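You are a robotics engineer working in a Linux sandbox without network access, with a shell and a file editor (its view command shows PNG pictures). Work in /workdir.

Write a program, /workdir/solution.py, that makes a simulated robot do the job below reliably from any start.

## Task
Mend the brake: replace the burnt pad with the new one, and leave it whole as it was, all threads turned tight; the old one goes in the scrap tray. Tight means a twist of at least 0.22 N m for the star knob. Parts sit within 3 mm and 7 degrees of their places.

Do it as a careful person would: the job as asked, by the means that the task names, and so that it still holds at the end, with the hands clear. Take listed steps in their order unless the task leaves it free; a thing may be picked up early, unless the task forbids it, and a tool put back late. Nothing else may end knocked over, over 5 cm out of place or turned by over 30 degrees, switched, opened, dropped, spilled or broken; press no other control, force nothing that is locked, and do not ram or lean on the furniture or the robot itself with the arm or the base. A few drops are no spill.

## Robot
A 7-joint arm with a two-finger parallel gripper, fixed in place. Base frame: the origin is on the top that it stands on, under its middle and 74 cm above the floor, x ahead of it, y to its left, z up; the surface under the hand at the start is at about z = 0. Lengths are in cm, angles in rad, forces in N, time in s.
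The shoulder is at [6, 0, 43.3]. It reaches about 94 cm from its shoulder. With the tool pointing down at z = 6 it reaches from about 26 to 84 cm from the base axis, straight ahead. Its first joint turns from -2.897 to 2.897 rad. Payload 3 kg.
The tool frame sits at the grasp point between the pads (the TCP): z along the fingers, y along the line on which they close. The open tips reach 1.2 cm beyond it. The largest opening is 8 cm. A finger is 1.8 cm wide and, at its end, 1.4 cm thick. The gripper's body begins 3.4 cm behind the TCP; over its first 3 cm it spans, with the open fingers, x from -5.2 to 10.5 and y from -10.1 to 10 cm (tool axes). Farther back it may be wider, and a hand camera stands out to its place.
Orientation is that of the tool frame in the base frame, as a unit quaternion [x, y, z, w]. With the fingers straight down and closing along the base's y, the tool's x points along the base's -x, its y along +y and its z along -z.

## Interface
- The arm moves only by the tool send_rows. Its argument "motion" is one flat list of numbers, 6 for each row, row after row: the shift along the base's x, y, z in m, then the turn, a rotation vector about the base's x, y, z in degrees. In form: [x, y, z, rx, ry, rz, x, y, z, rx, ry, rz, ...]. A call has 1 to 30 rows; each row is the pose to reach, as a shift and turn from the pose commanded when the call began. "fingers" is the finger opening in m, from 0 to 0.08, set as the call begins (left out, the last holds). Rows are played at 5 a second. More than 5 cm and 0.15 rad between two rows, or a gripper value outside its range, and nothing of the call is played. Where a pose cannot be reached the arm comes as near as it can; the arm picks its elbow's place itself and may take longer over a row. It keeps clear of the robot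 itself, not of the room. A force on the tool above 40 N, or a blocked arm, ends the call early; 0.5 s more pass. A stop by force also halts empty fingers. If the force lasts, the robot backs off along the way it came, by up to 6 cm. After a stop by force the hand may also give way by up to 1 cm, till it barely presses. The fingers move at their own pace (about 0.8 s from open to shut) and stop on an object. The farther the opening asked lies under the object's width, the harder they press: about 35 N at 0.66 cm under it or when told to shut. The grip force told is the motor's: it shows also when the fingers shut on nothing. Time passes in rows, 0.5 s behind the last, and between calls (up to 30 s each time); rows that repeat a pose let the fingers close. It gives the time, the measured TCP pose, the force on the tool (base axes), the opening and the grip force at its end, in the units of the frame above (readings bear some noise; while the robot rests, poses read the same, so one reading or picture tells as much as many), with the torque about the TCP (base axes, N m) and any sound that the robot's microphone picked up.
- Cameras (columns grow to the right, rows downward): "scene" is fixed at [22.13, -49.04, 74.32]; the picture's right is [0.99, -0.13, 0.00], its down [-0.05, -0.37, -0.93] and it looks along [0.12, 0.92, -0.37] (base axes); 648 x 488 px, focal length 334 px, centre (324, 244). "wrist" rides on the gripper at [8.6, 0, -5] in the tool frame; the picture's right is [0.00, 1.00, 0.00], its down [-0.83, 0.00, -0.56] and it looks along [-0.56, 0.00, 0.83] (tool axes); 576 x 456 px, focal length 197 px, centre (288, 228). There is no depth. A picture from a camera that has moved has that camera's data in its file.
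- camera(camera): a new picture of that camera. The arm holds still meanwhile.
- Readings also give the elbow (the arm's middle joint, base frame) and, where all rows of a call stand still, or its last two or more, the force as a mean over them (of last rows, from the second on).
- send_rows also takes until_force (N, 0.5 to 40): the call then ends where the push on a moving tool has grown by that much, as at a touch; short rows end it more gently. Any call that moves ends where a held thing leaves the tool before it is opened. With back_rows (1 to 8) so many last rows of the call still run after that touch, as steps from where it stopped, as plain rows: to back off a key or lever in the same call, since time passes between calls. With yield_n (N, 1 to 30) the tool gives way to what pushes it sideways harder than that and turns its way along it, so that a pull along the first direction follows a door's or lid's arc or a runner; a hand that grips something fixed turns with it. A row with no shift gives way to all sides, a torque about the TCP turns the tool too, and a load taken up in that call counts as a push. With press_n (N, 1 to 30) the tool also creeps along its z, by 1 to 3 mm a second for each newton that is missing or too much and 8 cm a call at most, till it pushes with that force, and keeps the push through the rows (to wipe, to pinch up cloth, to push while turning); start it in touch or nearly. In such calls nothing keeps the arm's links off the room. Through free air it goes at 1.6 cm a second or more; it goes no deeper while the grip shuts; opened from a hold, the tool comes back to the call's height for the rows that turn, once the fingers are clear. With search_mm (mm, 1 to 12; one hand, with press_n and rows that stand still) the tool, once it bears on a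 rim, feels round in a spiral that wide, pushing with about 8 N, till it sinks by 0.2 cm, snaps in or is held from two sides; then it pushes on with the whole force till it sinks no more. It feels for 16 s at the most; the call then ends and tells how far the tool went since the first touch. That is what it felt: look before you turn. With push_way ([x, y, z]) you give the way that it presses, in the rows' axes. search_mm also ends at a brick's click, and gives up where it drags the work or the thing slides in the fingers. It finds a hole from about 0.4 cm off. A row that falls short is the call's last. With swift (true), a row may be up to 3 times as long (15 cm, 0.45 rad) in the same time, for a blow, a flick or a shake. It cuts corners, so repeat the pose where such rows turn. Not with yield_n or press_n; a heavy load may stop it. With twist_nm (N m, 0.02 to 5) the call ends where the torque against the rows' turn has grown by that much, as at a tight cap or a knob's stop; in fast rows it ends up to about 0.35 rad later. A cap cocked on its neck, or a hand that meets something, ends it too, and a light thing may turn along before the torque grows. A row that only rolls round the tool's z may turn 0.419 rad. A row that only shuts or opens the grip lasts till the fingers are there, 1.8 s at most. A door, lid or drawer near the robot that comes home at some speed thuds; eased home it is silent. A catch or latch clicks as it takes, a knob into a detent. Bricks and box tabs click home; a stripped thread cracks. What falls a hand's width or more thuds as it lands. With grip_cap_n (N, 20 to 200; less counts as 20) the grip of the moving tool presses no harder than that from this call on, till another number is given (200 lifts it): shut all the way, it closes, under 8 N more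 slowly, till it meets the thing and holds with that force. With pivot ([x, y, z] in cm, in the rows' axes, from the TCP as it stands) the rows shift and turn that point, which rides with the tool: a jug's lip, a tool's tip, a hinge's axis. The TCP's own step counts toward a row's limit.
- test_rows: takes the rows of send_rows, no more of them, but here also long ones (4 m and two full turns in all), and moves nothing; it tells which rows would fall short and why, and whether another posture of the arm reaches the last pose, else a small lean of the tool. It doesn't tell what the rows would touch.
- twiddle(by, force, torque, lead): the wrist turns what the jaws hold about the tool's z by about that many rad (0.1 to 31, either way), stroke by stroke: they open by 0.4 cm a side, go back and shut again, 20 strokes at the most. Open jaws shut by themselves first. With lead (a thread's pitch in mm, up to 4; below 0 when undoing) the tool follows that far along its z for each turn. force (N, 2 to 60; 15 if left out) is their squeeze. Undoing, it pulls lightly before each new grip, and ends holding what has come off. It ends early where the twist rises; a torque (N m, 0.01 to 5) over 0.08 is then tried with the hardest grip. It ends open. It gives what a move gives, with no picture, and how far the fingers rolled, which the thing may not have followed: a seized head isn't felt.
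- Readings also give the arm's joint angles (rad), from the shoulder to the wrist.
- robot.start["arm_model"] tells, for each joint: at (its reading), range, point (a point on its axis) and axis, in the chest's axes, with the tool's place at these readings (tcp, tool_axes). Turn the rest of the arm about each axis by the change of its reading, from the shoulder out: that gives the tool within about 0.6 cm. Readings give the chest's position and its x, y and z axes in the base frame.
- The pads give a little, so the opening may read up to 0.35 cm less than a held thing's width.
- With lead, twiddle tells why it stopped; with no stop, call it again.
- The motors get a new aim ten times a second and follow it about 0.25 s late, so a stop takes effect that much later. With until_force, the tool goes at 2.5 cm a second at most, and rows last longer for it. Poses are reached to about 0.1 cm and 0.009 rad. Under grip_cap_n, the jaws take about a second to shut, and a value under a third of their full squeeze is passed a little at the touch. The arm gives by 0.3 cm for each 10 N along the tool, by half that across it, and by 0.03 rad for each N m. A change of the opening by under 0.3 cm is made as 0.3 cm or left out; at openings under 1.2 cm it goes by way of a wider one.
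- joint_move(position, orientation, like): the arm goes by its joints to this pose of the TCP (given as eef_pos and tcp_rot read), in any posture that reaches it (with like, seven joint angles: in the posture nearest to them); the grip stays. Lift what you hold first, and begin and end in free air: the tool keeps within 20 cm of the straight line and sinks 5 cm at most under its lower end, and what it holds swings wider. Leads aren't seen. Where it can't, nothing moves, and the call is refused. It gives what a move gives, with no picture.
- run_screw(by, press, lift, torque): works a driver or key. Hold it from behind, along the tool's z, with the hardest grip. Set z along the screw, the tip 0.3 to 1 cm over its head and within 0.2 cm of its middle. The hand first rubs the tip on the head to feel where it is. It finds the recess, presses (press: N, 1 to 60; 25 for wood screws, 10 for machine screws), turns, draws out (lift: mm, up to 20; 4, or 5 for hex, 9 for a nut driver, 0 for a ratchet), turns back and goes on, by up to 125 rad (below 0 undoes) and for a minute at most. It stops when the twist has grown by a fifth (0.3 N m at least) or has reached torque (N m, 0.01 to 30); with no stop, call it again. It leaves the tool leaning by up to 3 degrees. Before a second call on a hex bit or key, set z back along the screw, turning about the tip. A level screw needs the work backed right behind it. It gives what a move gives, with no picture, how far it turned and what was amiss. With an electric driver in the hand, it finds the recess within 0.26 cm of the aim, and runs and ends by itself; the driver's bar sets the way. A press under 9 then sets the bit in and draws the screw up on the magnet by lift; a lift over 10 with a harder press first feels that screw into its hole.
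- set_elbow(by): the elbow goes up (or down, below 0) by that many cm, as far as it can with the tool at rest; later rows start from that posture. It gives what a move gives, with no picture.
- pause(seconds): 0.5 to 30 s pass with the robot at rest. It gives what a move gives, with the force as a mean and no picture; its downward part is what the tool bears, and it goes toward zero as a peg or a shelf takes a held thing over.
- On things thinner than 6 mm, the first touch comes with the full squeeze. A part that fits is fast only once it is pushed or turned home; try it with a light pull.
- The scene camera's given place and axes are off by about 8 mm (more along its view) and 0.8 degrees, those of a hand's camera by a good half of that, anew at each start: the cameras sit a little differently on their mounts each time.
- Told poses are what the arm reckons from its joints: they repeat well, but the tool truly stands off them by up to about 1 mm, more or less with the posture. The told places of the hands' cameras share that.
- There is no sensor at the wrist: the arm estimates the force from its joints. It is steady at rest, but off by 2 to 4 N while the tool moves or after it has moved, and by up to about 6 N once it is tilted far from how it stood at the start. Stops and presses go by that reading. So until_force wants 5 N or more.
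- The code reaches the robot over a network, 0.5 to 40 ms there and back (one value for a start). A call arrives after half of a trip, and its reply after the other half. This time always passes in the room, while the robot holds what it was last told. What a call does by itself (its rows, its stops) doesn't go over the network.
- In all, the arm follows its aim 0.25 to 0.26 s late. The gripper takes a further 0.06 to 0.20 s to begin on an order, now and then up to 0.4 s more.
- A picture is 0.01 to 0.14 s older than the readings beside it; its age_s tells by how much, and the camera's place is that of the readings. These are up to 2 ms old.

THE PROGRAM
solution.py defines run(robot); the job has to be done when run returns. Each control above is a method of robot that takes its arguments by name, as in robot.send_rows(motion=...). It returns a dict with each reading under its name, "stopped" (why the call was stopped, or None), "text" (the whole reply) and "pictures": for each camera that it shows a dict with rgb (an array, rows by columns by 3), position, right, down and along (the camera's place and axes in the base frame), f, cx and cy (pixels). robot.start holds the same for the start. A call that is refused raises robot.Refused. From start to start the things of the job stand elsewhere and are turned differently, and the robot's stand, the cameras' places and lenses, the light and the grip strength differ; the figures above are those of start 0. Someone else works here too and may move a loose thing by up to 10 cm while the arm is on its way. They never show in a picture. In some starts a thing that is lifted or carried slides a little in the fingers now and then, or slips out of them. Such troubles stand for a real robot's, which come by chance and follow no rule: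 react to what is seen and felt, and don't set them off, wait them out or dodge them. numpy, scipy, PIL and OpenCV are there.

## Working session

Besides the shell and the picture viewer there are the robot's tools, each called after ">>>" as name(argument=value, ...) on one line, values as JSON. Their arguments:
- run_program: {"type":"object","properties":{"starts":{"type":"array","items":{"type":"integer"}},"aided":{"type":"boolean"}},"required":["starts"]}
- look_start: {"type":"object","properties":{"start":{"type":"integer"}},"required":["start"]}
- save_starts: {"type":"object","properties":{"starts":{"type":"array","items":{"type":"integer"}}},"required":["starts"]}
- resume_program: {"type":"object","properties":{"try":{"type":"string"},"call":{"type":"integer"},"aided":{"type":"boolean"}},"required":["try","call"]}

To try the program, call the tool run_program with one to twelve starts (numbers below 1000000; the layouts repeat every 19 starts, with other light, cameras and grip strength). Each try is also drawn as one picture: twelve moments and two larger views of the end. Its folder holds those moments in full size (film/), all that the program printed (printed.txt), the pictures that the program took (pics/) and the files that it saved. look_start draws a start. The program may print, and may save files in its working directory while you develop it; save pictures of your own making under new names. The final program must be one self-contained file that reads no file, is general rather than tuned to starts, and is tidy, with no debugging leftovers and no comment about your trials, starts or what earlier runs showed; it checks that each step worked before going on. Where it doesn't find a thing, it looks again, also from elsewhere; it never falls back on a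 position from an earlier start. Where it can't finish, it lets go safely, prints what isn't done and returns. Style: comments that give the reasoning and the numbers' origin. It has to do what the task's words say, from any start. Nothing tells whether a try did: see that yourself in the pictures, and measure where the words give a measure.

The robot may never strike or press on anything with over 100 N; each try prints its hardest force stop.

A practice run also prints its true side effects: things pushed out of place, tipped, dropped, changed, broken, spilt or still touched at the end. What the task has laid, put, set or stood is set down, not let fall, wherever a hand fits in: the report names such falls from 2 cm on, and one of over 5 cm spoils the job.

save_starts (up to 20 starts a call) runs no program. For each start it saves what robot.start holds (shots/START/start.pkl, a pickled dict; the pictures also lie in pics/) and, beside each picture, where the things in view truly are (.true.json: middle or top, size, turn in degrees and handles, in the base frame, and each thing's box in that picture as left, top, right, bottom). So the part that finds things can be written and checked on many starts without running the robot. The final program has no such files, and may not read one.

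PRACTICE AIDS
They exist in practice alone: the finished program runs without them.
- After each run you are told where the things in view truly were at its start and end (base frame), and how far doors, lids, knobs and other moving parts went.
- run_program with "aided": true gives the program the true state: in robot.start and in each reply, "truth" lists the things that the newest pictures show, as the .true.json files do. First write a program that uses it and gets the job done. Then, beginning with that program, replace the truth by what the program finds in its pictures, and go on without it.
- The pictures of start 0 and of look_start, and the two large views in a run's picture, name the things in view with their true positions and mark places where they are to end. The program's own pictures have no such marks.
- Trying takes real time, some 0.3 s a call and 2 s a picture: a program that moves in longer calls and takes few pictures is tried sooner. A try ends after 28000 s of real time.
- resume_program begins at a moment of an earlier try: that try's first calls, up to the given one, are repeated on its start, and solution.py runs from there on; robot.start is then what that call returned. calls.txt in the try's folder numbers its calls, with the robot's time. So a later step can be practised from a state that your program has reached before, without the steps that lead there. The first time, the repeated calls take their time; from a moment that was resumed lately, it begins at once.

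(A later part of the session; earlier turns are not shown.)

```bash
cd /workdir; sed -n 1,420p dev/src/5_job.py
```

```text
# ---------------------------------------------------------------------------------------------
# The job
# ---------------------------------------------------------------------------------------------

# The spindle stands 9.7 cm over the pad, and the hand's body begins 3.4 cm behind the grasp point.
# At this pitch the spindle passes in front of the body while the hand's back still clears the bench.
SLANT = 48 * DEG
LEVEL_CAMERA = 34 * DEG     # at this pitch the camera looks straight down
BUILD_ORDER = [NEW_PAD, HUB, RING, SPRING, KNOB]
THREAD_PITCH = 1.5          # mm
THREAD_START = 12.3         # the knob's underside once it has dropped over the spindle's tip
TIGHT = 0.38                # N m: well over the 0.22 asked for, and under the 0.55 where jaws slip
TRAY_OPENING = 6.3          # just enough to free the pad between the tray's walls
STANDS = 8 * DEG            # a part tilted by less than this stands upright


def grip_stance(shape, pose, yaw, pitch):
    """The stance that takes the part across its axis, with the fingers' lowest corner on it."""
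    drop = 0.9 * abs(np.sin(pitch)) + 1.2 * np.cos(pitch)
    ahead = (0.9 * np.cos(pitch) - 1.2 * abs(np.sin(pitch))) * np.clip(pitch / SLANT, -1, 1)
    if tilt_of(pose) < STANDS:
        point = pose[:3, 3] + (shape.grip + drop) * UP
    else:
        _, low, high = max(shape.slabs, key=lambda slab: slab[0].max())
        point = apply(pose, (low + high) / 2 * UP)
        point[2] = max(point[2], apply(pose, shape.points)[:, 2].min() + 0.15 + drop)
    return np.r_[point - ahead * heading(yaw), yaw, pitch]


def grip_yaws(shape, pose, liked):
    """The yaws at which the jaws meet the part squarely."""
    if np.sin(tilt_of(pose)) > np.sin(STANDS):
        return np.arctan2(pose[1, 2], pose[0, 2]) + np.array([0, np.pi])
    if shape is KNOB:
        return yaw_of(pose) + np.arange(6) * KNOB.period
    return liked + np.arange(24) * 15 * DEG


@dataclass
class Hold:
    """A part in the jaws, and its pose in the tool frame."""
    shape: Shape
    pose: np.ndarray

    @property
    def level_pitch(self):
        """The hand's pitch at which the part stands upright."""
        return np.arctan2(self.pose[0, 2], -self.pose[2, 2])

    def stance(self, xy, z, yaw, pitch):
        """The stance that has the middle of the part's underside over xy, its lowest point at z."""
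        part = hand_poses([0, 0, 0, yaw, pitch]) @ self.pose
        return np.r_[xy[:2] - part[:2, 3], z - apply(part, self.shape.points)[:, 2].min(), yaw, pitch]

    def lowest(self, hand):
        return apply(hand @ self.pose, self.shape.points)[:, 2].min()


class Job:
    def __init__(self, robot):
        self.arm, self.bench = Arm(robot), Bench()
        self.hold = None        # what is in the jaws
        self.lost = {}          # shape -> where it was last, for parts that have to be searched for
        self.work_yaw = None    # the hand's yaw at the spindle
        self.sound = 0          # how many parts of the stack, from below, are known to be right
        self.scrapped = False
        self.chosen, self.failed = [], []   # the stances of this step, and of steps that went wrong

    # ----- choosing and reaching stances -----

    def risk(self, stances, opening, skip=None, hold=None):
        """The cost of each stance for the hand, and for the part in it."""
        poses = hand_poses(stances)
        points = np.vstack([HAND_BODY, finger_points(opening)]
                           + ([apply(hold.pose, hold.shape.points[::3])] if hold else []))
        points = np.float32(points @ poses[:, :3, :3].swapaxes(1, 2) + poses[:, None, :3, 3])
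        lowest = points[:, :len(HAND_BODY), 2].min(1)
        return self.bench.risk(points, skip) + shortfall(lowest, 0.7) + BARRED * (lowest < 0.3)

    def strain(self, stances):
        """The cost of each stance for the arm: joints near their stops, the wrist near things."""
        _, margin, pivots = self.arm.postures(stances)
        forearm = [pivots[:, 5] + share * (pivots[:, 3] - pivots[:, 5]) for share in (0, 0.2, 0.4)]
        wrist = np.stack(forearm + [hand_poses(stances)[:, :3] @ [0, 0, -21, 1]], 1)
        return (4 * shortfall(margin, 0.6) + BARRED * (margin < 0.03)
                + self.bench.risk(wrist, thickness=6.0))

    def rank(self, options, dislike, opening, skip=None, hold=None):
        """The cost of each option, which is a short list of stances to be taken in turn."""
        options = np.array(options)
        cost = dislike + sum(self.risk(s, opening, skip, hold) for s in options.swapaxes(0, 1))
        best = np.argsort(cost)[:300]
        total = np.full(len(cost), BARRED)
        total[best] = cost[best] + np.max([self.strain(s) for s in options[best].swapaxes(0, 1)], 0)
        return total

    def choose(self, options, dislike, opening, skip=None, hold=None):
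        """The cheapest option that the arm confirms it can follow; what has failed before costs extra."""
        ends = np.array(options)[:, -1]
        for stance in self.failed:
            alike = (np.linalg.norm((ends - stance)[:, :3], axis=1) < 3) & (abs(wrap(ends - stance)[:, 3]) < 0.3)
            dislike = dislike + 0.7 * alike
        cost = self.rank(options, dislike, opening, skip, hold)
        self.arm.lift_elbow()
        for k in np.argsort(cost)[:15]:
            legs = [between(a, b) for a, b in zip(options[k], options[k][1:])]
            if cost[k] < BARRED and self.route(options[k][0], legs) is not None:
                self.chosen.append(ends[k])
                return k
        raise Trouble("there is no clear stance within reach")

    def best_way(self, goal, ramps):
        """The way to the goal that is clear, low and short.

        A carried part is best kept low and over free bench: should it slip, it can be taken again.
        """
        start = self.arm.stance
        least, best = max(start[2], goal[2]), (np.inf,)
        for bulge in (0, -6, 6, -12):
            across = np.vstack([start, between(start, goal, 2.0, False, bulge)])
            if bulge and not 28 < gap(across[len(across) // 2], SHOULDER) < 66:
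                continue
            detour = 0.03 * abs(bulge) + (self.bench.crowding(across, 3.0).mean() if self.hold else 0)
            for z in np.arange(least, max(least, 36.0) + 0.1, 2.0):
                cost = detour + (0.1 if self.hold else 0.03) * z
                if cost < best[0]:
                    rows = (way(start, goal, z, bulge, ramps) if ramps
                            else np.array([at_height(stance, z) for stance in across]))
                    best = min(best, (cost + self.risk(rows, self.arm.opening, hold=self.hold).max(), z, bulge))
        return None if ramps and best[0] >= BARRED else way(start, goal, *best[1:], ramps)

    def route(self, goal, onward=()):
        """Rows to the goal, or None. Close to its own body the arm cannot go straight up, but by a ramp."""
        for ramps in (False, True):
            path = self.best_way(goal, ramps)
            if path is not None and self.arm.can_follow(np.vstack([path, *onward])):
                return path
        return None

    def travel(self, goal):
        path = self.route(goal)
        if path is None:
            raise Trouble("there is no clear way")
        self.arm.follow(path)

    def look_from(self, point, yaw, pitch):
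        """A picture with the camera at about this point, and the hand's yaw as near as may be."""
        turns = np.arange(-165, 181, 15) * DEG
        camera = [(hand_poses([0, 0, 0, yaw + t, pitch]) @ self.arm.mount)[:3, 3] for t in turns]
        options = [[np.r_[point - offset, yaw + t, pitch]] for t, offset in zip(turns, camera)]
        self.travel(options[self.choose(options, abs(turns), self.arm.opening, hold=self.hold)][0])
        return self.arm.look()

    def overviews(self, points, height):
        """Pictures from above those of the points that the camera can be brought over."""
        for point in points:
            angle, radius = bearing(np.asarray(point)), np.clip(gap(point, SHOULDER), 34, 64)
            eye = np.r_[SHOULDER, height] + radius * heading(angle)
            try:
                yield self.look_from(eye, angle + 75 * DEG, LEVEL_CAMERA)
            except Trouble:
                continue

    # ----- finding things -----

    def find_brake(self):
        """Look outward from high up, first ahead of the hand, then to both sides."""
        self.arm.go(at_height(self.arm.stance, max(self.arm.stance[2], 36)))
        first = bearing(self.arm.stance)
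        for angle in np.clip(first + np.array([0, 50, -50, 100, -100, 150, -150]) * DEG, -2.4, 2.4):
            self.arm.go(np.r_[np.r_[SHOULDER, 44] + 40 * heading(angle), angle, 0])
            quality, pose = self.arm.look().scan(PLATE)
            if quality > 0.15:      # the brake scores 0.25 and more, its drawings under 0.1
                return pose
        raise Trouble("the brake was not found")

    def survey(self):
        """Calibrate the camera, place the brake, the tray and the new pad, and map the bench."""
        rough = self.find_brake()[:3, 3]
        views = []
        # Views that differ in yaw, pitch and height tell the camera's six errors apart. All keep
        # the hand above the leaflet, whose place is not known yet.
        for spin, pitch, height in ((-90, 30, 49), (0, 0, 37), (90, 30, 49), (165, 0, 37), (60, 45, 42)):
            yaw = bearing(rough) + spin * DEG
            eye = rough + height * UP - (0 if pitch else 8) * heading(yaw)
            views.append(self.look_from(eye, yaw, pitch * DEG))
        self.arm.mount_error, agreeing = calibrate(views)
        quality, plate = max((view.scan(PLATE) for view in views), key=lambda find: find[0])
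        if agreeing < 40 or quality < 0.25:
            raise Trouble("the views of the brake do not agree")
        self.bench.plate = fit(views, PLATE, plate, RESTING)[0]
        self.find_tray(views)
        self.bench.map(views)
        for _, pose in self.sightings(NEW_PAD, views, rough)[:1]:
            self.bench.loose[NEW_PAD] = pose
        self.bench.map(views)
        if NEW_PAD not in self.bench.loose:
            self.lost[NEW_PAD] = rough

    def around(self, point, distance):
        return [point + distance * heading(bearing(point) + k * 90 * DEG) for k in (1, 3, 2, 0)]

    def find_tray(self, views):
        """Take the tray from these views, or add views from round the brake till it shows."""
        more = self.overviews(self.around(self.bench.plate[:3, 3], 25), 48)
        while True:
            quality, pose = max((view.scan(TRAY) for view in views), key=lambda find: find[0])
            if quality > 0.2:       # it scores 0.25 when half hidden; nothing else passes 0.1
                self.bench.tray = pose
                return
            view = next(more, None)
            if view is None:
                raise Trouble("the scrap tray was not found")
            views.append(view)

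    def sightings(self, shape, views, near):
        """Where the views show the part on the bench, apart from other things; the likeliest first."""
        others = [pose[:3, 3] for other, pose in self.bench.loose.items() if other is not shape]
        others.append(self.bench.plate[:3, 3])
        finds = [(quality - 0.004 * gap(pose[:3, 3], near), pose)
                 for view in views for quality, pose in view.find(shape, self.bench.floor)
                 if quality > 0.2 and self.bench.room_at(pose[:3, 3]) > -1
                 and all(gap(apply(pose, shape.middle), other) > 2.2 for other in others)]
        return sorted(finds, key=lambda find: -find[0])

    def inspect(self, shape, point):
        """Settle a part's pose from two close views: one alone cannot tell how it lies."""
        for height in (20, 27):
            try:
                views = [self.look_from(np.r_[point[:2], height], self.arm.stance[3], LEVEL_CAMERA)]
                break
            except Trouble:
                views = []
        views = views or list(self.overviews([point], 32))
        if not views:
            return False
        middle = self.arm.stance
        options = [[middle + np.r_[7 * heading(middle[3] + side * 90 * DEG), 0, 0]] for side in (1, -1, 0)]
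        self.travel(options[self.choose(options, np.array([0, 0, 1.0]), self.arm.opening)][0])
        views.append(self.arm.look())
        best, most = None, 0.55
        for _, guess in self.sightings(shape, views, point):
            if gap(guess[:3, 3], point) < 6:
                # A pose that rests flat is believed unless a leaning one fits clearly better.
                for freedom, doubt in ((RESTING, 0.0), (LEANING, 0.1)):
                    pose, support = fit(views, shape, guess, freedom)
                    if support - doubt > most and apply(pose, shape.points)[:, 2].min() > -0.2:
                        best, most = pose, support - doubt
        if best is not None:
            self.bench.loose[shape] = best
        return best is not None

    def search(self, shape):
        """Find a part that fell or was moved: on the bench near its last place, then farther off."""
        last = self.lost[shape]
        self.arm.set_jaws(8)
        tried = []
        for view in self.overviews([last] + self.around(last, 14) + self.around(last, 28), 40):
            for _, pose in self.sightings(shape, [view], last):
                if all(gap(pose[:3, 3], other) > 4 for other in tried):
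                    tried.append(pose[:3, 3])
                    if self.inspect(shape, pose[:3, 3]):
                        del self.lost[shape]
                        return
        raise Trouble(f"the {shape.name} was not found")

    def retrieve(self, shape):
        """Get a lost part back. One that fell over the spindle has most likely slid down it."""
        stack = self.bench.stack
        if gap(self.lost[shape], self.bench.plate[:3, 3]) < 2.5 and shape.seat == BUILD_ORDER[len(stack)].seat:
            stack.append(shape)
            try:
                self.take_off(shape)
                return
            except Trouble:
                if shape not in stack:      # it was there, and the trouble came later
                    raise
                stack.remove(shape)
                self.recover()
        self.search(shape)

    def watch(self, view, but=None):
        """Follow parts that someone has moved, so that the hand keeps clear of them."""
        for shape, pose in list(self.bench.loose.items()):
            share = view.shows(shape, pose)
            if shape is not but and share is not None and share < 0.4:
                for _, new in self.sightings(shape, [view], pose[:3, 3])[:1]:
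                    if gap(new[:3, 3], pose[:3, 3]) < 12:
                        self.bench.loose[shape] = new

    def refit_plate(self, view):
        """Place the brake as seen from the present posture, which cancels the arm's own errors."""
        pose, support = fit([view], PLATE, self.bench.plate, RESTING * 0.2, reaches=(5, 3, 2))
        if support < 0.4 or gap(pose[:3, 3], self.bench.plate[:3, 3]) > 0.6:
            raise Trouble("the brake's plate does not show clearly")
        self.bench.plate = pose

    def refit_hold(self, view):
        """Measure how the part sits in the jaws now, as it may have slid. True if it showed clearly."""
        shape, hand = self.hold.shape, self.arm.pose
        pose, support = fit([view], shape, hand @ self.hold.pose, IN_HAND, self.arm.stance[3], (16, 8, 4, 2))
        if support > 0.5:
            self.hold.pose = np.linalg.inv(hand) @ pose
        return support > 0.5

    # ----- taking and setting down -----

    def close_on(self, shape, pose):
        self.arm.set_jaws(0)
        if self.arm.empty or (tilt_of(pose) < STANDS and abs(self.arm.opening - shape.width) > 0.6):
            self.arm.set_jaws(2 * shape.radius + 2)
            raise Trouble(f"the jaws missed the {shape.name}")
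        self.hold = Hold(shape, np.linalg.inv(self.arm.pose) @ pose)
        self.hold.pose[1, 3] -= apply(self.hold.pose, shape.middle)[1]      # the jaws centre it
        self.lost.pop(shape, None)

    def let_go(self, by=1.5):
        """Open the jaws, lift the hand off the part, and return where the part was left."""
        pose, self.hold = self.arm.pose @ self.hold.pose, None
        self.arm.set_jaws(self.arm.opening + by)
        self.arm.go(raised(self.arm.stance, 5), 1.5)
        return pose

    def lower(self, stance, beyond=0.5, slow=0.5, force=Arm.TOUCH):
        """Lower the hand to the stance, or that far `beyond` it, till it lands; returns how early it did.

        Only the last stretch, where the landing is due, is `slow`. Before it, `force` is put up with.
        """
        if self.arm.stance[2] < stance[2] + slow + 0.1 or self.arm.feel(raised(stance, slow), 0.4, force):
            self.arm.feel(raised(stance, -beyond), 0.12)
        return self.arm.stance[2] - stance[2]

    def grip_options(self, shape, pitches):
        """Ways to take a loose part, as (hover, grip), and how much each is disliked."""
        pose = self.bench.loose[shape]
        grips = np.array([grip_stance(shape, pose, yaw, pitch)
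                          for pitch in pitches for yaw in grip_yaws(shape, pose, self.work_yaw)])
        change = grips[:, 3] - self.work_yaw
        dislike = 0.3 * np.sqrt(abs(wrap(change)))
        if shape is NEW_PAD:    # its square hole should meet the drive with the hand near the work yaw
            dislike += abs(wrap(change - yaw_of(pose) + yaw_of(self.bench.plate), shape.period))
        return np.stack([raised(grips, 5), grips], 1), dislike

    def pick(self, shape, options, dislike):
        """Take a loose part, looking at it from just above and again before the jaws close."""
        opening = min(2 * shape.radius + 2, 8)
        hover, grip = options[self.choose(options, dislike, opening, shape)]
        self.arm.set_jaws(opening)
        self.travel(hover)
        view = self.arm.look()
        self.watch(view, shape)
        pose = self.confirm(shape, view, 1.0)
        yaw = min(grip_yaws(shape, pose, grip[3]), key=lambda yaw: abs(wrap(yaw - grip[3])))
        grip = grip_stance(shape, pose, yaw, grip[4])
        if self.risk(grip[None], opening, shape)[0] >= BARRED or abs(wrap(yaw - hover[3])) > 15 * DEG:
            raise Trouble(f"the {shape.name} needs another grip")
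        self.arm.go(raised(grip, min(shape.height + 1, 4)))
        if self.lower(grip, beyond=0) > 0.3:
            self.lose(shape)
            raise Trouble(f"the hand met something on its way to the {shape.name}")
        self.confirm(shape, self.arm.look(), 0.4, 0.2)     # in the hand's shadow, fewer edges show
        try:
            self.close_on(shape, pose)
        except Trouble:
            self.lose(shape)
            raise
        del self.bench.loose[shape]
        self.arm.go(raised(self.arm.stance, 5), 1.5)

    def confirm(self, shape, view, leeway, least=0.45):
        """Refit a loose part where it is believed to be; if it is not there, it counts as lost."""
        believed = self.bench.loose[shape]
        pose, support = fit([view], shape, believed, RESTING)
        if shape.period:
            pose, support = fit([view], shape, view.spin(shape, pose), RESTING, reaches=(5, 3, 2))
        if support < least or gap(pose[:3, 3], believed[:3, 3]) > leeway:
            self.lose(shape)
            raise Trouble(f"the {shape.name} is not where it was")
        self.bench.loose[shape] = pose
        return pose

    def lose(self, shape):
        self.lost[shape] = self.bench.loose.pop(shape)[:3, 3]

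    def parking(self):
        """A stance that stands the held part on bare bench near the brake, as upright as may be."""
        hold, brake = self.hold, self.bench.plate[:3, 3]
        spots = np.array([brake + radius * heading(angle) for radius in np.arange(14, 36, 3)
                          for angle in np.arange(0, 2 * np.pi, 3 / radius)])
        reach = np.hypot(*(spots[:, :2] - SHOULDER).T)
        cost = (2 * self.bench.crowding(spots, hold.shape.radius) + ((reach - 50) / 16) ** 2
                + 0.025 * sum(np.hypot(*(spots - end)[:, :2].T) for end in (brake, self.arm.pose[:3, 3])))
        level = hold.level_pitch
        toppled = not -25 * DEG < level < SLANT + 4 * DEG
        pitches = np.array([-35, -28, -20, 45, 52, 58]) * DEG if toppled else [level]
        pitches = sorted(pitches, key=lambda pitch: abs(wrap(pitch - level)))[:3]
        options, dislike = [], []
        for k in np.argsort(cost)[:20 if toppled else 60]:
            for change in np.arange(-150, 181, 30) * DEG:
                for pitch in pitches:
                    stance = hold.stance(spots[k], 0, self.arm.stance[3] + change, pitch)
                    options.append([raised(stance, 5), stance])
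                    dislike.append(cost[k] + 0.6 * np.sqrt(abs(change)) + 8 * abs(wrap(pitch - level)))
        return options[self.choose(options, np.array(dislike), self.arm.opening + 1.5, hold=hold)][1]

    def park(self):
        """Stand the held part on the bench."""
        shape = self.hold.shape
        for _ in range(3):
            stance = self.parking()
            self.travel(raised(stance, 6))
            view = self.arm.look()
            self.watch(view)
            if self.risk(stance[None], self.arm.opening + 1.5, hold=self.hold)[0] < BARRED:
                break
        doubt = 0.5 if self.refit_hold(view) else 1.5
        stance = raised(stance, -self.hold.lowest(hand_poses(stance)))
        if self.lower(stance, slow=doubt) > doubt:
            self.bench.block(stance)
```

```bash
cd /workdir; sed -n 420,811p dev/src/5_job.py; cat dev/wrap.py; cat dev/lg.sh; cat dev/ed.py; cat dev/build.sh
```

```text
            self.bench.block(stance)
            raise Trouble(f"the {shape.name} landed on something")
        pose = self.let_go()
        self.bench.loose[shape] = upright(pose[:2, 3], 0, yaw_of(pose))
        if tilt_of(pose) > 2 * STANDS:
            self.lose(shape)    # it settles by itself, and has to be looked at anew
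        else:
            self.confirm(shape, self.arm.look(), 1.0)

    def fetch(self, shape, pitch):
        """Take a loose part, upright, at this pitch. True if that was done.

        A part that has toppled, or lies where that grip has no room, is instead moved to a better
        place, turned toward upright as far as the hand can turn it.
        """
        pose = self.bench.loose[shape]
        if tilt_of(pose) < STANDS:
            options, dislike = self.grip_options(shape, [pitch])
            cramped = self.rank(options, dislike, min(2 * shape.radius + 2, 8), shape).min()
            if cramped < 6:
                self.pick(shape, options, dislike)
                return True
            options, dislike = self.grip_options(shape, np.array([0, -20, 25, 48]) * DEG)
        else:
            options, dislike = self.grip_options(shape, np.array([-28, -20, -10, 0, 15, 30, 40, 50]) * DEG)
            for k, (_, grip) in enumerate(options):
                level = Hold(shape, np.linalg.inv(hand_poses(grip)) @ pose).level_pitch
                left = 0 if -25 * DEG < level < 52 * DEG else abs(wrap(level - np.array([-25, 52]) * DEG)).min()
                dislike[k] += 8 * left
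        self.pick(shape, options, dislike)
        self.park()
        return False

    # ----- work at the spindle -----

    def beside_spindle(self, stance, shift):
        return stance + np.r_[shift * heading(stance[3]), 0, 0]

    def choose_work_yaw(self):
        """One yaw for all slanted grips: parts that are carried without turning keep their own."""
        yaws = bearing(self.bench.plate[:3, 3]) + np.arange(-120, 200, 10) * DEG
        grips = [grip_stance(OLD_PAD, self.bench.seat(OLD_PAD), yaw, SLANT) for yaw in yaws]
        options = [[self.beside_spindle(at_height(grip, 18), 11), at_height(grip, 18), grip] for grip in grips]
        cost = self.rank(options, 0.2 * abs(twist(np.array(grips)) - 60 * DEG), 8, OLD_PAD)
        self.work_yaw = yaws[np.argmin(cost)]

    def knob_on_spindle(self, views):
        """The knob's pose, from a view down the spindle and one from the side; it may be screwed on or not."""
        finds = []
        for z in (KNOB.seat, THREAD_START):
            pose = upright(self.bench.plate[:2, 3], z, 0)
            for _ in range(2):
                pose, support = fit(views, KNOB, views[0].spin(KNOB, pose), ON_SPINDLE)
            finds.append((support, pose))
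        support, pose = max(finds, key=lambda find: find[0])
        if support < 0.5:
            raise Trouble("the knob does not show on the spindle")
        return upright(self.bench.plate[:2, 3], pose[2, 3], yaw_of(pose))

    def gives_to_pull(self):
        """Grip and pull lightly. True if the thing came along; otherwise the hand goes back."""
        self.arm.set_jaws(0)
        stance = self.arm.stance
        if self.arm.feel(raised(stance, 1.0), 0.12, force=10):
            return True
        self.arm.go(stance, 0.3)
        return False

    def unscrew(self):
        """Turn the knob off its thread and lift it."""
        seat, yaw = self.bench.seat(KNOB), bearing(self.bench.plate[:3, 3]) + MID_TWIST
        self.arm.set_jaws(KNOB.width + 2)
        views = [self.look_from(seat[:3, 3] + 13 * UP, yaw, 0)]
        self.refit_plate(views[0])
        views.append(self.look_from(seat[:3, 3] + 11 * UP - 8.6 * heading(yaw), yaw, 0))
        pose = self.knob_on_spindle(views)
        yaw = min(grip_yaws(KNOB, pose, yaw), key=lambda other: abs(wrap(other - yaw)))
        grip = grip_stance(KNOB, pose, yaw, 0)
        self.arm.go(raised(grip, 3))
        if not self.arm.feel(grip, 0.4):
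            raise Trouble("the hand met the knob")
        # At the thread's end the knob stops turning, and a light pull takes it off.
        left = (THREAD_START - pose[2, 3]) * 10 / THREAD_PITCH * 2 * np.pi
        for _ in range(8):      # six turns free it, and a call makes about two
            if left < 10 and self.gives_to_pull():
                break
            left -= abs(self.arm.twiddle(by=-20, force=25, lead=-THREAD_PITCH))
            if "come off" in self.arm.stopped:
                break
            if self.arm.stopped:
                left = 0
        else:
            raise Trouble("the knob does not come off")
        self.bench.stack.remove(KNOB)
        self.lost.pop(KNOB, None)
        self.hold = Hold(KNOB, np.linalg.inv(self.arm.pose)
                         @ upright(self.arm.stance, self.arm.stance[2] - 1.2 - KNOB.grip, self.arm.stance[3]))
        self.arm.set_jaws(0)
        self.arm.go(raised(self.arm.stance, 2.5), 0.6)
        self.arm.unwind()
        self.hold.pose = np.linalg.inv(self.arm.pose) @ self.arm.look().spin(KNOB, self.arm.pose @ self.hold.pose)

    def slide_off(self, shape):
        """Lift the top part up and off the spindle."""
        opening = min(shape.width + 2.2, 8)
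        yaws = self.work_yaw + np.arange(24) * 15 * DEG
        grips = np.array([grip_stance(shape, self.bench.seat(shape), yaw, SLANT) for yaw in yaws])
        options = [[at_height(grip, 16), grip] for grip in grips]
        hover, grip = options[self.choose(options, np.sqrt(abs(wrap(yaws - self.work_yaw))), opening, shape)]
        self.arm.set_jaws(8)
        self.travel(hover)
        view = self.arm.look()
        self.refit_plate(view)
        self.watch(view)
        self.arm.set_jaws(opening)
        grip = grip_stance(shape, self.bench.seat(shape), grip[3], SLANT)
        self.arm.go(at_height(grip, 15))
        if self.lower(grip, beyond=0) > 0.3:
            raise Trouble(f"the hand met something on its way to the {shape.name}")
        self.close_on(shape, self.bench.seat(shape))
        self.bench.stack.remove(shape)
        self.lift_clear()

    def lift_clear(self):
        """Raise the held part straight up till it is clear of the spindle's tip; if it sticks, leave it."""
        start, shape = self.arm.stance, self.hold.shape
        rise = SPINDLE_TOP + 1.2 - self.hold.lowest(self.arm.pose)
        stages = ((min(rise, 0.8), 0.12), (rise, 0.4))
        if rise > 0 and not all(self.arm.feel(raised(start, by), step, force=20) for by, step in stages):
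            self.bench.stack.append(shape)
            self.let_go()
            raise Trouble(f"the {shape.name} sticks on the spindle")

    def take_off(self, shape):
        if shape is KNOB:
            self.unscrew()
        else:
            self.slide_off(shape)
        self.park()

    def over_spindle(self, z, yaw):
        """The stance that has the held part upright on the spindle's axis, its underside at z."""
        level = self.hold.level_pitch
        usual = 0 if self.hold.shape is KNOB else SLANT
        if abs(level - usual) > 7 * DEG:
            raise Trouble(f"the {self.hold.shape.name} has tilted in the jaws")
        # A tilt of up to 2.5 degrees is within the measurement's error, and within the parts' play.
        return self.hold.stance(self.bench.plate[:3, 3], z, yaw, level if abs(level - usual) > 2.5 * DEG else usual)

    def squared(self, yaw):
        """The hand's yaw next to this one at which a held pad's square hole lines up with the drive."""
        if self.hold.shape is not NEW_PAD:
            return yaw
        pad = hand_poses([0, 0, 0, yaw, SLANT]) @ self.hold.pose
        return yaw + wrap(yaw_of(self.bench.plate) - yaw_of(pad), NEW_PAD.period)

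    def thread(self):
        """Bring the held part down the spindle: the knob to its thread, the others to their seats."""
        shape = self.hold.shape
        seat = THREAD_START if shape is KNOB else shape.seat
        liked = bearing(self.bench.plate[:3, 3]) + MID_TWIST if shape is KNOB else self.work_yaw
        yaws = np.array([self.squared(liked + k * 15 * DEG) for k in range(0, 24, 6 if shape is NEW_PAD else 1)])
        # Held off to the side, the part shows against bare bench, and the whole plate shows beyond it.
        options = [[self.beside_spindle(self.over_spindle(SPINDLE_TOP + 1.5, yaw), 11),
                    self.over_spindle(SPINDLE_TOP + 1.5, yaw), self.over_spindle(seat, yaw)] for yaw in yaws]
        self.bench.stack.append(shape)
        try:
            cost = 0.5 * np.sqrt(abs(wrap(yaws - liked)))
            aside = options[self.choose(options, cost, shape.width + 1.5, shape)][0]
        finally:
            self.bench.stack.remove(shape)
        # The square hole has 5 degrees of play either way, and is measured to about 3.
        for wiggle in np.array([0, 3, -3, 0]) * DEG:
            self.travel(aside)
            view = self.arm.look()
            self.refit_plate(view)
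            if not self.refit_hold(view):
                raise Trouble(f"the {shape.name} does not show clearly in the hand")
            self.arm.go(self.over_spindle(SPINDLE_TOP + 1.2, self.squared(aside[3])), 2.0)
            if self.slide_down(seat, self.squared(aside[3]) + wiggle):
                return
            self.lift_clear()
        self.sound = max(0, self.sound - 1)     # the part beneath may be what is in its way
        raise Trouble(f"the {shape.name} does not go down the spindle")

    def slide_down(self, seat, yaw):
        """Lower the held part over the spindle's tip, feeling round where it catches. True if it got down."""
        goal = self.over_spindle(seat, yaw)
        tip = raised(goal, SPINDLE_TOP - seat)
        # What could hold it up is 0.4 cm (the tip, for the knob) or 0.6 cm (the drive) above its seat.
        tolerance = 0.17 if self.hold.shape is KNOB else 0.3
        # Each of these slow stages takes out the tracking error that the one before has left.
        heights = (0.7, 0.3) if self.hold.shape is KNOB else (0.7, 0.3, -0.7)
        entered = all(self.arm.feel(raised(tip, height), 0.12) for height in heights)
        for _ in range(4):
            # On the spindle a part may rub a little.
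            if entered and self.lower(goal, slow=1.3, force=15) < tolerance:
                return True
            caught = self.arm.stance[2]
            self.arm.feel_round()
            if self.arm.stance[2] < goal[2] + tolerance:
                return True
            if self.arm.stance[2] > caught - 0.15:
                break
            goal[:2], entered = self.arm.stance[:2], True
        return False

    def put_on(self, shape):
        if not self.fetch(shape, 0 if shape is KNOB else SLANT):
            return
        self.thread()
        if shape is KNOB:
            self.hold = None
            self.bench.stack.append(KNOB)
            self.tighten()
        else:
            self.bench.stack.append(shape)
            pose = self.let_go()
            self.arm.go(at_height(self.arm.stance, 16))
            if (self.arm.look().shows(shape, upright(self.bench.plate[:2, 3], shape.seat, yaw_of(pose))) or 0) < 0.4:
                self.bench.stack.remove(shape)
                self.lost[shape] = pose[:3, 3]
                raise Trouble(f"the {shape.name} does not show on its seat")
        self.sound += 1

    def draw_tight(self):
        """Turn the knob on in steps of 2 degrees till its twist is measured. True if it was.

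        The twist grows by about 0.025 N m a degree. Single readings scatter by 0.15 N m while the
        jaws grip, so several are averaged, against the reading after the same step with open jaws.
        """
        self.arm.nudge(2)
        idle = self.arm.nudge(-2)
        self.arm.set_jaws(0)
        twists = []
        for _ in range(15):
            twists.append(self.arm.nudge(-2) - idle)
            if len(twists) >= 4 and np.mean(twists[-4:]) > TIGHT:
                return True
        return np.mean(twists[-8:]) > 0.3       # weak jaws slip a little short of the aim

    def tighten(self):
        """Screw the knob down till it resists, then draw it tight."""
        for _ in range(6):      # six turns bring it down, and a call makes two and a half
            self.arm.twiddle(by=20, force=20, lead=THREAD_PITCH, torque=TIGHT)
            if self.arm.empty:
                raise Trouble("the jaws lost the knob")
            if self.arm.stopped and self.draw_tight():
                break
        else:
            raise Trouble("the knob does not come tight")
        self.arm.set_jaws(KNOB.width + 2)
        self.arm.go(raised(self.arm.stance, 4), 1.5)
        self.arm.unwind()
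        # On a whole stack with every part seated, the knob ends at the height where it began.
        side = self.arm.look()
        above = self.look_from(self.bench.seat(KNOB)[:3, 3] + 13 * UP, self.arm.stance[3], 0)
        if abs(self.knob_on_spindle([above, side])[2, 3] - KNOB.seat) > 0.3:
            raise Trouble("the knob is not down on the spring")

    # ----- the scrap tray -----

    def tray_options(self, hold, short):
        """Ways to bring a held pad this far short of the tray's floor, as (hover, let go)."""
        tray = self.bench.tray
        spots = apply(tray, [[x, y, 0] for x in np.linspace(-3, 3, 11) for y in np.linspace(-1.5, 1.5, 5)])
        stances = np.array([hold.stance((0, 0), TRAY_FLOOR + short, yaw_of(tray) + yaw, hold.level_pitch)
                            for yaw in np.arange(0, 360, 10) * DEG])
        stances = (stances[:, None] + np.pad(spots, ((0, 0), (0, 2)))).reshape(-1, 5)
        return np.stack([raised(stances, 9), stances], 1)

    def tray_plan(self, holds):
        """The best of these holds for the tray, and how far short of its floor the pad is let go.

        That is zero wherever the hand fits in; it does not where the tray is under the robot's stand.
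        """
        for short in (0.0, 0.8, 1.5):
            costs = [self.rank(self.tray_options(hold, short), 0.0, TRAY_OPENING, hold=hold).min() for hold in holds]
            if min(costs) < 7:
                break
        return holds[int(np.argmin(costs))], short

    def scrap(self):
        """Lay the burnt pad in the tray, taking it from the bench at the pitch that suits the tray.

        At the spindle's slant the hand would land on the tray's rim before the pad is down.
        """
        if self.bench.in_tray(OLD_PAD):
            self.scrapped = True
            return
        grips = [grip_stance(OLD_PAD, np.eye(4), 0, pitch * DEG) for pitch in (-20, 20, 30, 40)]
        best, _ = self.tray_plan([Hold(OLD_PAD, np.linalg.inv(hand_poses(grip))) for grip in grips])
        if not self.fetch(OLD_PAD, best.level_pitch):
            return
        for _ in range(3):
            _, short = self.tray_plan([self.hold])
            options = self.tray_options(self.hold, short)
            hover, stance = options[self.choose(options, 0.0, TRAY_OPENING, hold=self.hold)]
            self.travel(hover)
            view = self.arm.look()
            self.refit_hold(view)
            believed = self.bench.tray
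            self.bench.tray, support = fit([view], TRAY, believed, RESTING)
            if support < 0.4:
                self.bench.tray = believed
                self.find_tray(list(self.overviews([believed[:3, 3]], 40)))
            elif gap(self.bench.tray[:3, 3], believed[:3, 3]) < 0.5:
                break
        else:
            raise Trouble("the scrap tray does not show clearly")
        spot = apply(self.bench.tray @ np.linalg.inv(believed), (hand_poses(stance) @ self.hold.pose)[:3, 3])
        stance = self.hold.stance(spot, TRAY_FLOOR + short, stance[3], stance[4])
        self.arm.go(raised(stance, 4))
        if self.lower(stance) > 0.4:
            raise Trouble("the burnt pad does not reach the tray's floor")
        pose = self.let_go(TRAY_OPENING - self.arm.opening)
        self.bench.loose[OLD_PAD] = upright(pose[:2, 3], TRAY_FLOOR, yaw_of(pose))
        self.confirm(OLD_PAD, self.arm.look(), 1.5, 0.25)
        self.scrapped = self.bench.in_tray(OLD_PAD)

    # ----- the whole job -----

    def step(self):
        """Do the next thing that is not done yet."""
        stack, self.chosen = self.bench.stack, []
        if self.work_yaw is None:
            self.survey()
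            self.choose_work_yaw()
        elif self.hold:
            self.park()
        elif self.lost:
            self.retrieve(next(iter(self.lost)))
        elif len(stack) > self.sound:
            self.take_off(stack[-1])
        elif not self.scrapped:
            self.scrap()
        else:
            self.put_on(BUILD_ORDER[len(stack)])

    def recover(self):
        """After a trouble: note what has left the jaws, and get the hand up into free air."""
        self.arm.read(self.arm.robot.pause(seconds=1.5))
        if self.hold and self.arm.empty:
            self.lost[self.hold.shape], self.hold = (self.arm.pose @ self.hold.pose)[:3, 3], None
        else:
            self.failed += self.chosen
        at_spindle = self.bench.plate is not None and gap(self.arm.stance, self.bench.plate[:3, 3]) < 3
        if not self.hold:
            self.arm.set_jaws(8 if self.arm.empty else self.arm.opening + 1)
        elif at_spindle:
            self.lift_clear()
        free = 16 if gap(self.arm.stance, SHOULDER) > 28 else 10    # less headroom close to the body
        self.arm.go(at_height(self.arm.stance, max(self.arm.stance[2], free)), 1.5)
        if at_spindle and abs(self.arm.stance[4]) < 0.1:            # at the knob, perhaps wound up
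            self.arm.unwind()

    def withdraw(self):
        """Set down whatever is still in the jaws, and leave the hand well above the work."""
        if self.hold:
            stance = self.parking()
            self.travel(raised(stance, 6))
            self.lower(stance, slow=3.0)
            self.let_go()
        self.arm.go(at_height(self.arm.stance, max(self.arm.stance[2], 25)))

    def undone(self):
        if OLD_PAD in self.bench.stack:
            return ["the burnt pad is still on the brake"]
        return (["the burnt pad is not in the scrap tray"] * (not self.scrapped)
                + [f"the {part.name} is not fitted" for part in BUILD_ORDER[self.sound:]])


def run(robot):
    job = Job(robot)

    def attempt(action):
        try:
            action()
            return True
        except (Trouble, robot.Refused) as trouble:
            print("Setback:", trouble)
            return False

    failures = 0            # in a row
    for _ in range(120):    # an untroubled job takes twelve steps
        if not job.undone() or failures == 5:
            break
        failures = 0 if attempt(job.step) else failures + 1
        if failures:
            attempt(job.recover)
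    attempt(job.withdraw)
    print("Not done: " + "; ".join(job.undone()) if job.undone() else "The brake is mended.")

# ---- development logging ----
import time as _time
_LOG=open('log.txt','w')
def _log(*a): print(*a,file=_LOG,flush=True)
np.set_printoptions(precision=2,suppress=True,linewidth=200)
_N=[0]; _TR={}
def _f(p,sh=None): return '%s y%.1f t%.1f'%(apply(p,sh.middle) if sh else p[:3,3],yaw_of(p)/DEG,tilt_of(p)/DEG)
def _st(s): return '%s tw%.0f yaw%.0f p%.0f'%(s[:3],twist(s)/DEG,wrap(s[3])/DEG,s[4]/DEG)
_NAMES={'star knob':'star knob','spring':'yellow spring','thrust ring':'brass thrust ring','hub':'brake hub','burnt pad':'burnt pad','new pad':'new pad','scrap tray':'scrap tray','brake':'-'}
class _R:
    def __init__(s,r): s._r=r; s.start=r.start; s.Refused=r.Refused
    def __getattr__(s,n):
        def f(**k):
            _N[0]+=1
            r=getattr(s._r,n)(**k)
            if n=='camera':
                _TR.clear()
                for t in r.get('truth',[]):
                    if 'centre' in t:_TR[t['name']]=t
                _log('   #%d pic'%_N[0])
            elif n=='test_rows':
                if 'would fall short' in r:_log('   #%d test'%_N[0],r['would fall short'][:150])
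            elif n!='send_rows' or r['stopped'] or 'press_n' in k or 'until_force' in k or 'fingers' in k:
                _log('   #%d %s t%.0f'%(_N[0],n,r['time']),r['eef_pos'],'F',r['contact_force'],'w',r['gripper_width'],r['gripper_force'],r.get('fingers rolled',''),(r['stopped'] or '')[:70], np.array(r['joint angles']) if ('fingers' in k and not k['fingers']) or n in('twiddle','set_elbow') else '')
            return r
        return f
def _trace(cls,name,show=None):
    g=getattr(cls,name)
    def f(self,*a,**k):
        if not show:_log(name,*[x.name for x in a if isinstance(x,Shape)])
        r=g(self,*a,**k)
        if show:
            try:_log('  ',name,show(self,r,*a))
            except Exception as e:_log('LOGERR',name,e)
        return r
    setattr(cls,name,f)
for _n in 'survey retrieve withdraw search inspect pick park unscrew slide_off thread tighten scrap recover'.split(): _trace(Job,_n)
def _tt(sh):
    t=_TR.get(_NAMES[sh.name]); return ' TRUE %s y%s t%s'%(t['centre'],t['yaw'],t['tilt']) if t else ''
_trace(Job,'refit_hold',lambda s,r,v:'%s %s in-tool %s lp %.1f'%(s.hold.shape.name,_f(s.arm.pose@s.hold.pose,s.hold.shape),s.hold.pose[:3,3],s.hold.level_pitch/DEG)+' s%.2f'%_S[0]+_tt(s.hold.shape))
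_trace(Job,'refit_plate',lambda s,r,v:_f(s.bench.plate)+' s%.2f'%_S[0])
_trace(Job,'confirm',lambda s,r,sh,*a:sh.name+' '+_f(r,sh)+' s%.2f'%_S[0]+_tt(sh))
_trace(Job,'inspect',lambda s,r,sh,*a:(_f(s.bench.loose[sh],sh) if r else 'none')+_tt(sh))
_trace(Job,'lower',lambda s,r,*a:'%.2f'%r)
_trace(Job,'survey',lambda s,r:'%s plate %s tray %s %s'%(s.arm.mount_error*[1,1,1,57,57,57],_f(s.bench.plate),_f(s.bench.tray),[_f(p) for p in s.bench.loose.values()]))
_C=[None]; _S=[0]
_rank=Job.rank
def _rk(self,*a,**k): _C[0]=_rank(self,*a,**k); return _C[0]
Job.rank=_rk
_trace(Job,'choose',lambda s,r,o,*a,**k:'%s cost %.2f (best %.2f) via z%.0f'%(_st(np.array(o[r][-1])),_C[0][r],_C[0].min(),_Z[0]))
_fit=fit
def fit(*a,**k):
    r=_fit(*a,**k); _S[0]=r[1]
    import sys as _sys,pickle as _pk
    _FITS.append(dict(by=_sys._getframe(1).f_code.co_name,views=[(v.n,v.opening,v.error) for v in a[0]],shape=a[1].name,args=a[2:],kw=k,pose=r[0],support=r[1],truth=a[0][-1].truth.get(_NAMES[a[1].name])))
    _pk.dump(_FITS,open('fits.pkl','wb'))
    return r
_FITS=[]
_look=Arm.look
def _lk(self):
    v=_look(self); v.n=_N[0]; v.opening=self.opening; v.error=self.mount_error; v.truth=dict(_TR); return v
Arm.look=_lk
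_route=Job.route
def _rt(self,*a):
    r=_route(self,*a); _Z[0]=r[:,2].max() if r is not None else -1; return r
_Z=[0]; Job.route=_rt
_trace(Arm,'nudge',lambda s,r,d:'%s %.2f w%.2f'%(d,r,s.opening))
_ti=Trouble.__init__
def _tinit(self,*a): _ti(self,*a); _log('TROUBLE',*a,'(last support %.2f)'%_S[0])
Trouble.__init__=_tinit
_run=run; _print=print
def print(*a,**k):
    if k or not str(a[0]).startswith('Setback'): _print(*a,**k)
def run(robot):
    t=_time.process_time(); _run(_R(robot)); _log('END cpu %.0f'%(_time.process_time()-t))
#!/bin/bash
# short log
grep -v ' pic$' $1/log.txt | grep -v -e refit_plate -e ' pause ' -e set_elbow | awk '!/send_rows/ || /stopped/' | sed 's/stopped in row/r/; s/the force on the tool changed by as much as was.*/TOUCH/; s/; the commanded pose.*//' | cut -c1-${2:-150}
S='/workdir/dev/src/1_shapes.py'; Vi='/workdir/dev/src/2_vision.py'; A='/workdir/dev/src/3_arm.py'; B='/workdir/dev/src/4_bench.py'; J='/workdir/dev/src/5_job.py'; W='/workdir/dev/wrap.py'
def sub(f,a,b):
    s=open(f).read(); assert s.count(a)==1,(f,a,s.count(a)); open(f,'w').write(s.replace(a,b))
def block(f,a,b,new):
    s=open(f).read(); i=s.index(a); j=s.index(b,i+1); open(f,'w').write(s[:i]+new+s[j:])
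#!/bin/bash
cd /workdir; cat dev/src/*.py > solution.py
[ "$1" = clean ] || cat dev/wrap.py >> solution.py
python3 -c "import ast;ast.parse(open('solution.py').read())" && wc -l solution.py
```

```bash
cd /workdir; ls runs/034_start22 runs/034_start22/film; dev/lg.sh runs/034_start22 170 | head -120
```

```text
runs/034_start22:
calls.txt
film
film.png
fits.pkl
log.txt
pics
printed.txt
solution.py

runs/034_start22/film:
00_0s.png
01_22s.png
02_50s.png
03_187s.png
04_276s.png
05_323s.png
06_404s.png
07_481s.png
08_565s.png
09_660s.png
10_812s.png
11_906s.png
survey
   choose [14.84 50.23 40.34] tw-84 yaw-4 p30 cost 0.00 (best 0.00) via z44
   choose [ 9.86 51.21 32.  ] tw-0 yaw86 p0 cost 0.00 (best 0.00) via z40
   choose [ 4.88 50.89 40.34] tw84 yaw176 p30 cost 0.00 (best 0.00) via z40
   choose [ 9.69 49.93 32.  ] tw165 yaw-109 p0 cost 0.00 (best 0.00) via z40
   choose [ 7.7  51.97 32.35] tw58 yaw146 p45 cost 0.00 (best 0.00) via z32
   survey [-0.03 -0.04  0.33  0.06 -0.31 -0.2 ] plate [10.48 49.9   0.  ] y89.9 t0.0 tray [15.18 22.63  0.  ] y90.1 t0.0 ['[28.03 44.22  0.  ] y20.0 t0.0']
unscrew
   choose [ 4.9  56.51 19.4 ] tw39 yaw130 p0 cost 0.00 (best 0.00) via z32
   choose [10.41 49.91 17.4 ] tw45 yaw130 p0 cost 0.00 (best 0.00) via z19
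   #46 twiddle t125 [10.52, 49.97, 13.64] F [0.1, 2.1, -0.1] w 7.13 0.0 -15.533  [ 0.44  0.81  0.95  2.26 -1.15  0.71 -3.37]
   #47 twiddle t187 [10.52, 49.97, 13.94] F [-0.2, 2.5, -1.4] w 7.15 0.1 -12.566  [ 0.41  0.81  0.97  2.27 -1.18  0.72 -3.38]
   #48 twiddle t248 [10.48, 49.91, 14.74] F [-0.8, 1.4, -1.6] w 4.73 25.0 -12.566 it has come off its thread and is still held [ 0.39  0.82  1.    2.27 -1.16  0.73 -3.4 ]
park
   choose [-3.34 52.01  2.09] tw30 yaw130 p-0 cost 0.92 (best 0.92) via z17
   refit_hold star knob [-3.54 52.02  7.25] y129.4 t0.5 in-tool [-0.13  0.02  2.02] lp -0.4 s0.95 TRUE [-3.4, 52.0, 7.4] y-109.0 t1
   #62 send_rows t275 [-3.31, 52.02, 1.99] F [0.5, 0.0, 1.5] w 4.73 25.0  r 8: TOUCH
   lower -0.04
   confirm star knob [-3.38 51.9   1.25] y130.0 t0.0 s0.92 TRUE [-3.4, 52.0, 1.3] y-109.0 t0
slide_off spring
   choose [10.24 50.16 10.27] tw50 yaw135 p48 cost 0.00 (best 0.00) via z16
   lower 0.05
park
   choose [-2.26 38.58  2.12] tw33 yaw135 p48 cost 1.50 (best 1.50) via z18
   refit_hold spring [-2.27 38.41  7.59] y90.1 t1.0 in-tool [-1.5   0.02  1.52] lp 48.8 s0.88 TRUE [-2.2, 38.5, 7.7] y-90.0 t0
   #84 send_rows t313 [-2.27, 38.61, 2.14] F [-0.7, 1.4, 1.1] w 2.33 28.3  r 8: TOUCH
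   lower -0.01
   confirm spring [-2.19 38.44  1.6 ] y90.1 t0.0 s0.99 TRUE [-2.1, 38.5, 1.6] y-90.0 t0
slide_off thrust ring
   choose [10.23 50.11  8.89] tw50 yaw135 p48 cost 0.00 (best 0.00) via z16
   lower -0.00
park
   choose [39.94 38.33  1.61] tw86 yaw135 p48 cost 1.61 (best 1.61) via z18
   refit_hold thrust ring [39.97 38.02  6.24] y90.0 t1.2 in-tool [-1.15  0.03  1.35] lp 49.2 s0.88 TRUE [40.1, 38.1, 6.5] y-90.0 t1
   #106 send_rows t352 [40.03, 38.36, 1.6] F [-0.4, 3.5, 0.8] w 3.08 28.1  r 9: TOUCH
   lower -0.19
   confirm thrust ring [40.13 38.12  0.45] y90.1 t0.0 s0.97 TRUE [40.2, 38.2, 0.5] y-90.0 t0
slide_off hub
   choose [10.23 50.08  6.47] tw50 yaw135 p48 cost 0.00 (best 0.00) via z16
   lower -0.05
park
   choose [33.6  28.23  2.55] tw89 yaw135 p48 cost 2.10 (best 2.10) via z18
   refit_hold hub [33.63 28.05  7.74] y89.9 t0.7 in-tool [-1.71  0.01  1.82] lp 49.0 s0.73 TRUE [33.7, 28.2, 7.8] y-90.0 t0
   #130 send_rows t396 [33.62, 28.23, 2.56] F [-1.3, 1.6, -1.8] w 3.76 28.0  r 7: TOUCH
   lower 0.03
   confirm hub [33.71 28.02  1.7 ] y90.0 t0.0 s0.78 TRUE [33.8, 28.1, 1.7] y-90.0 t0
slide_off burnt pad
   choose [10.25 50.09  4.59] tw50 yaw135 p48 cost 0.00 (best 0.00) via z16
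   lower -0.07
park
   choose [ 0.19 66.98  1.53] tw130 yaw-136 p48 cost 3.01 (best 3.01) via z17
   refit_hold burnt pad [ 0.45 67.    6.44] y-179.8 t0.4 in-tool [-0.99  0.06  1.15] lp 48.4 s0.79 TRUE [0.4, 67.2, 6.5] y0.0 t0
   #155 send_rows t442 [0.17, 67.05, 1.57] F [-1.2, 0.0, 3.9] w 5.72 27.8  r 8: TOUCH
   lower 0.05
   confirm burnt pad [ 0.41 67.02  0.4 ] y179.7 t0.0 s0.90 TRUE [0.4, 67.2, 0.5] y1.0 t0
scrap
pick burnt pad
   choose [ 0.35 66.99  1.62] tw115 yaw-150 p40 cost 0.34 (best 0.34) via z7
   confirm burnt pad [ 0.41 67.08  0.4 ] y179.7 t0.0 s0.85 TRUE [0.4, 67.2, 0.5] y1.0 t0
   lower 0.00
   confirm burnt pad [ 0.39 67.05  0.4 ] y179.7 t0.0 s0.74 TRUE [0.4, 67.2, 0.5] y1.0 t0
   #170 test row 24, 25, 26, 27, 28, 29, 30 (row 24: joint 4, 5 at its end (1 is at the shoulder); short by 0.6 cm and 2.583 rad; another posture of the arm reache
   #171 test row 24, 25, 26, 27, 28, 29, 30 (row 24: joint 5 at its end (1 is at the shoulder); short by 0.4 cm and 2.653 rad; another posture of the arm reaches t
   choose [15.21 25.71  3.38] tw-10 yaw60 p40 cost 5.84 (best 5.42) via z16
   refit_hold burnt pad [15.06 25.64 11.26] y30.3 t0.5 in-tool [-0.8   0.03  1.19] lp 40.9 s0.91 TRUE [15.2, 25.7, 11.2] y-148.0 t0
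   lower -0.52
   confirm burnt pad [14.75 26.11  0.7 ] y30.3 t0.0 s0.70 TRUE [14.8, 26.1, 0.9] y-148.0 t0
pick new pad
   choose [28.28 44.08  1.59] tw-93 yaw-30 p48 cost 0.60 (best 0.60) via z8
   confirm new pad [27.92 44.25  0.45] y19.2 t0.0 s0.97 TRUE [27.9, 44.3, 0.5] y109.0 t0
   lower 0.03
   confirm new pad [27.92 44.26  0.45] y16.9 t0.0 s0.92 TRUE [27.9, 44.3, 0.5] y109.0 t0
thread
   choose [10.29 50.07  4.55] tw46 yaw131 p48 cost 0.13 (best 0.13) via z34
   refit_hold new pad [ 3.29 57.96 14.53] y-177.7 t0.8 in-tool [-0.93 -0.    1.46] lp 49.1 s0.89 TRUE [3.4, 58.0, 14.7] y-86.0 t0
   #204 send_rows t533 [10.14, 50.37, 4.54] F [-0.4, 2.6, 3.7] w 5.68 27.1  r 16: TOUCH
   lower -0.18
pick hub
   choose [33.51 28.23  2.57] tw89 yaw135 p48 cost 0.00 (best 0.00) via z16
   confirm hub [33.71 28.    1.7 ] y90.0 t0.0 s0.85 TRUE [33.8, 28.1, 1.7] y-90.0 t0
   lower 0.02
   confirm hub [33.72 27.97  1.7 ] y90.0 t0.0 s0.72 TRUE [33.8, 28.1, 1.7] y-90.0 t0
thread
   choose [10.27 50.12  6.52] tw50 yaw135 p48 cost 0.00 (best 0.00) via z17
   refit_hold hub [ 2.66 57.62 15.92] y89.9 t0.5 in-tool [-1.77  0.04  1.9 ] lp 48.5 s0.67 TRUE [2.8, 57.7, 16.0] y-90.0 t0
   #232 send_rows t580 [10.27, 50.13, 6.53] F [-2.9, 3.1, -1.0] w 3.76 27.5  r 13: TOUCH
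   lower 0.02
pick thrust ring
   choose [39.93 38.33  1.59] tw86 yaw135 p48 cost 0.00 (best 0.00) via z16
   confirm thrust ring [40.12 38.09  0.45] y90.1 t0.0 s1.00 TRUE [40.2, 38.2, 0.5] y-90.0 t0
   lower 0.02
   confirm thrust ring [40.15 38.07  0.45] y90.1 t0.0 s0.91 TRUE [40.2, 38.2, 0.5] y-90.0 t0
thread
   choose [10.27 50.14  8.92] tw50 yaw135 p48 cost 0.00 (best 0.00) via z34
   refit_hold thrust ring [ 2.58 57.72 14.36] y89.6 t0.3 in-tool [-1.19  0.02  1.4 ] lp 48.1 s0.84 TRUE [2.7, 57.8, 14.6] y-90.0 t0
   #260 send_rows t626 [10.29, 50.19, 8.93] F [-1.2, 1.2, 3.2] w 3.08 27.7  r 16: TOUCH
   lower -0.20
pick spring
   choose [-2.34 38.69  2.07] tw18 yaw120 p48 cost 0.15 (best 0.15) via z16
   confirm spring [-2.23 38.42  1.6 ] y90.1 t0.0 s1.00 TRUE [-2.1, 38.5, 1.6] y-90.0 t0
   lower 0.01
   confirm spring [-2.22 38.41  1.6 ] y90.1 t0.0 s0.95 TRUE [-2.1, 38.5, 1.6] y-90.0 t0
thread
   choose [10.23 50.17 10.28] tw50 yaw135 p48 cost 0.00 (best 0.00) via z16
   refit_hold spring [ 2.58 57.71 15.68] y105.0 t0.6 in-tool [-1.46  0.01  1.6 ] lp 48.6 s0.87 TRUE [2.7, 57.8, 15.8] y-74.0 t0
   #288 send_rows t670 [10.31, 50.15, 10.26] F [-0.7, 1.3, 3.4] w 2.24 28.0  r 16: TOUCH
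   lower -0.11
pick star knob
   choose [-3.38 51.9   2.  ] tw30 yaw130 p0 cost 0.09 (best 0.09) via z16
   confirm star knob [-3.36 51.9   1.25] y130.2 t0.0 s0.95 TRUE [-3.4, 52.0, 1.3] y-109.0 t0
   lower 0.01
   confirm star knob [-3.39 51.95  1.25] y127.9 t0.0 s0.64 TRUE [-3.4, 52.0, 1.3] y-109.0 t0
thread
   choose [10.48 49.92 14.31] tw45 yaw130 p0 cost 0.00 (best 0.00) via z16
   #306 send_rows t691 [-3.41, 51.85, 15.31] F [1.7, 1.2, -0.5] w 2.33 0.0  r 5: the held thing left the tool
TROUBLE r 5: the held thing left the tool
recover
retrieve star knob
search star knob
   choose [-7.79 52.22 31.02] tw71 yaw175 p34 cost 0.00 (best 0.00) via z31
```

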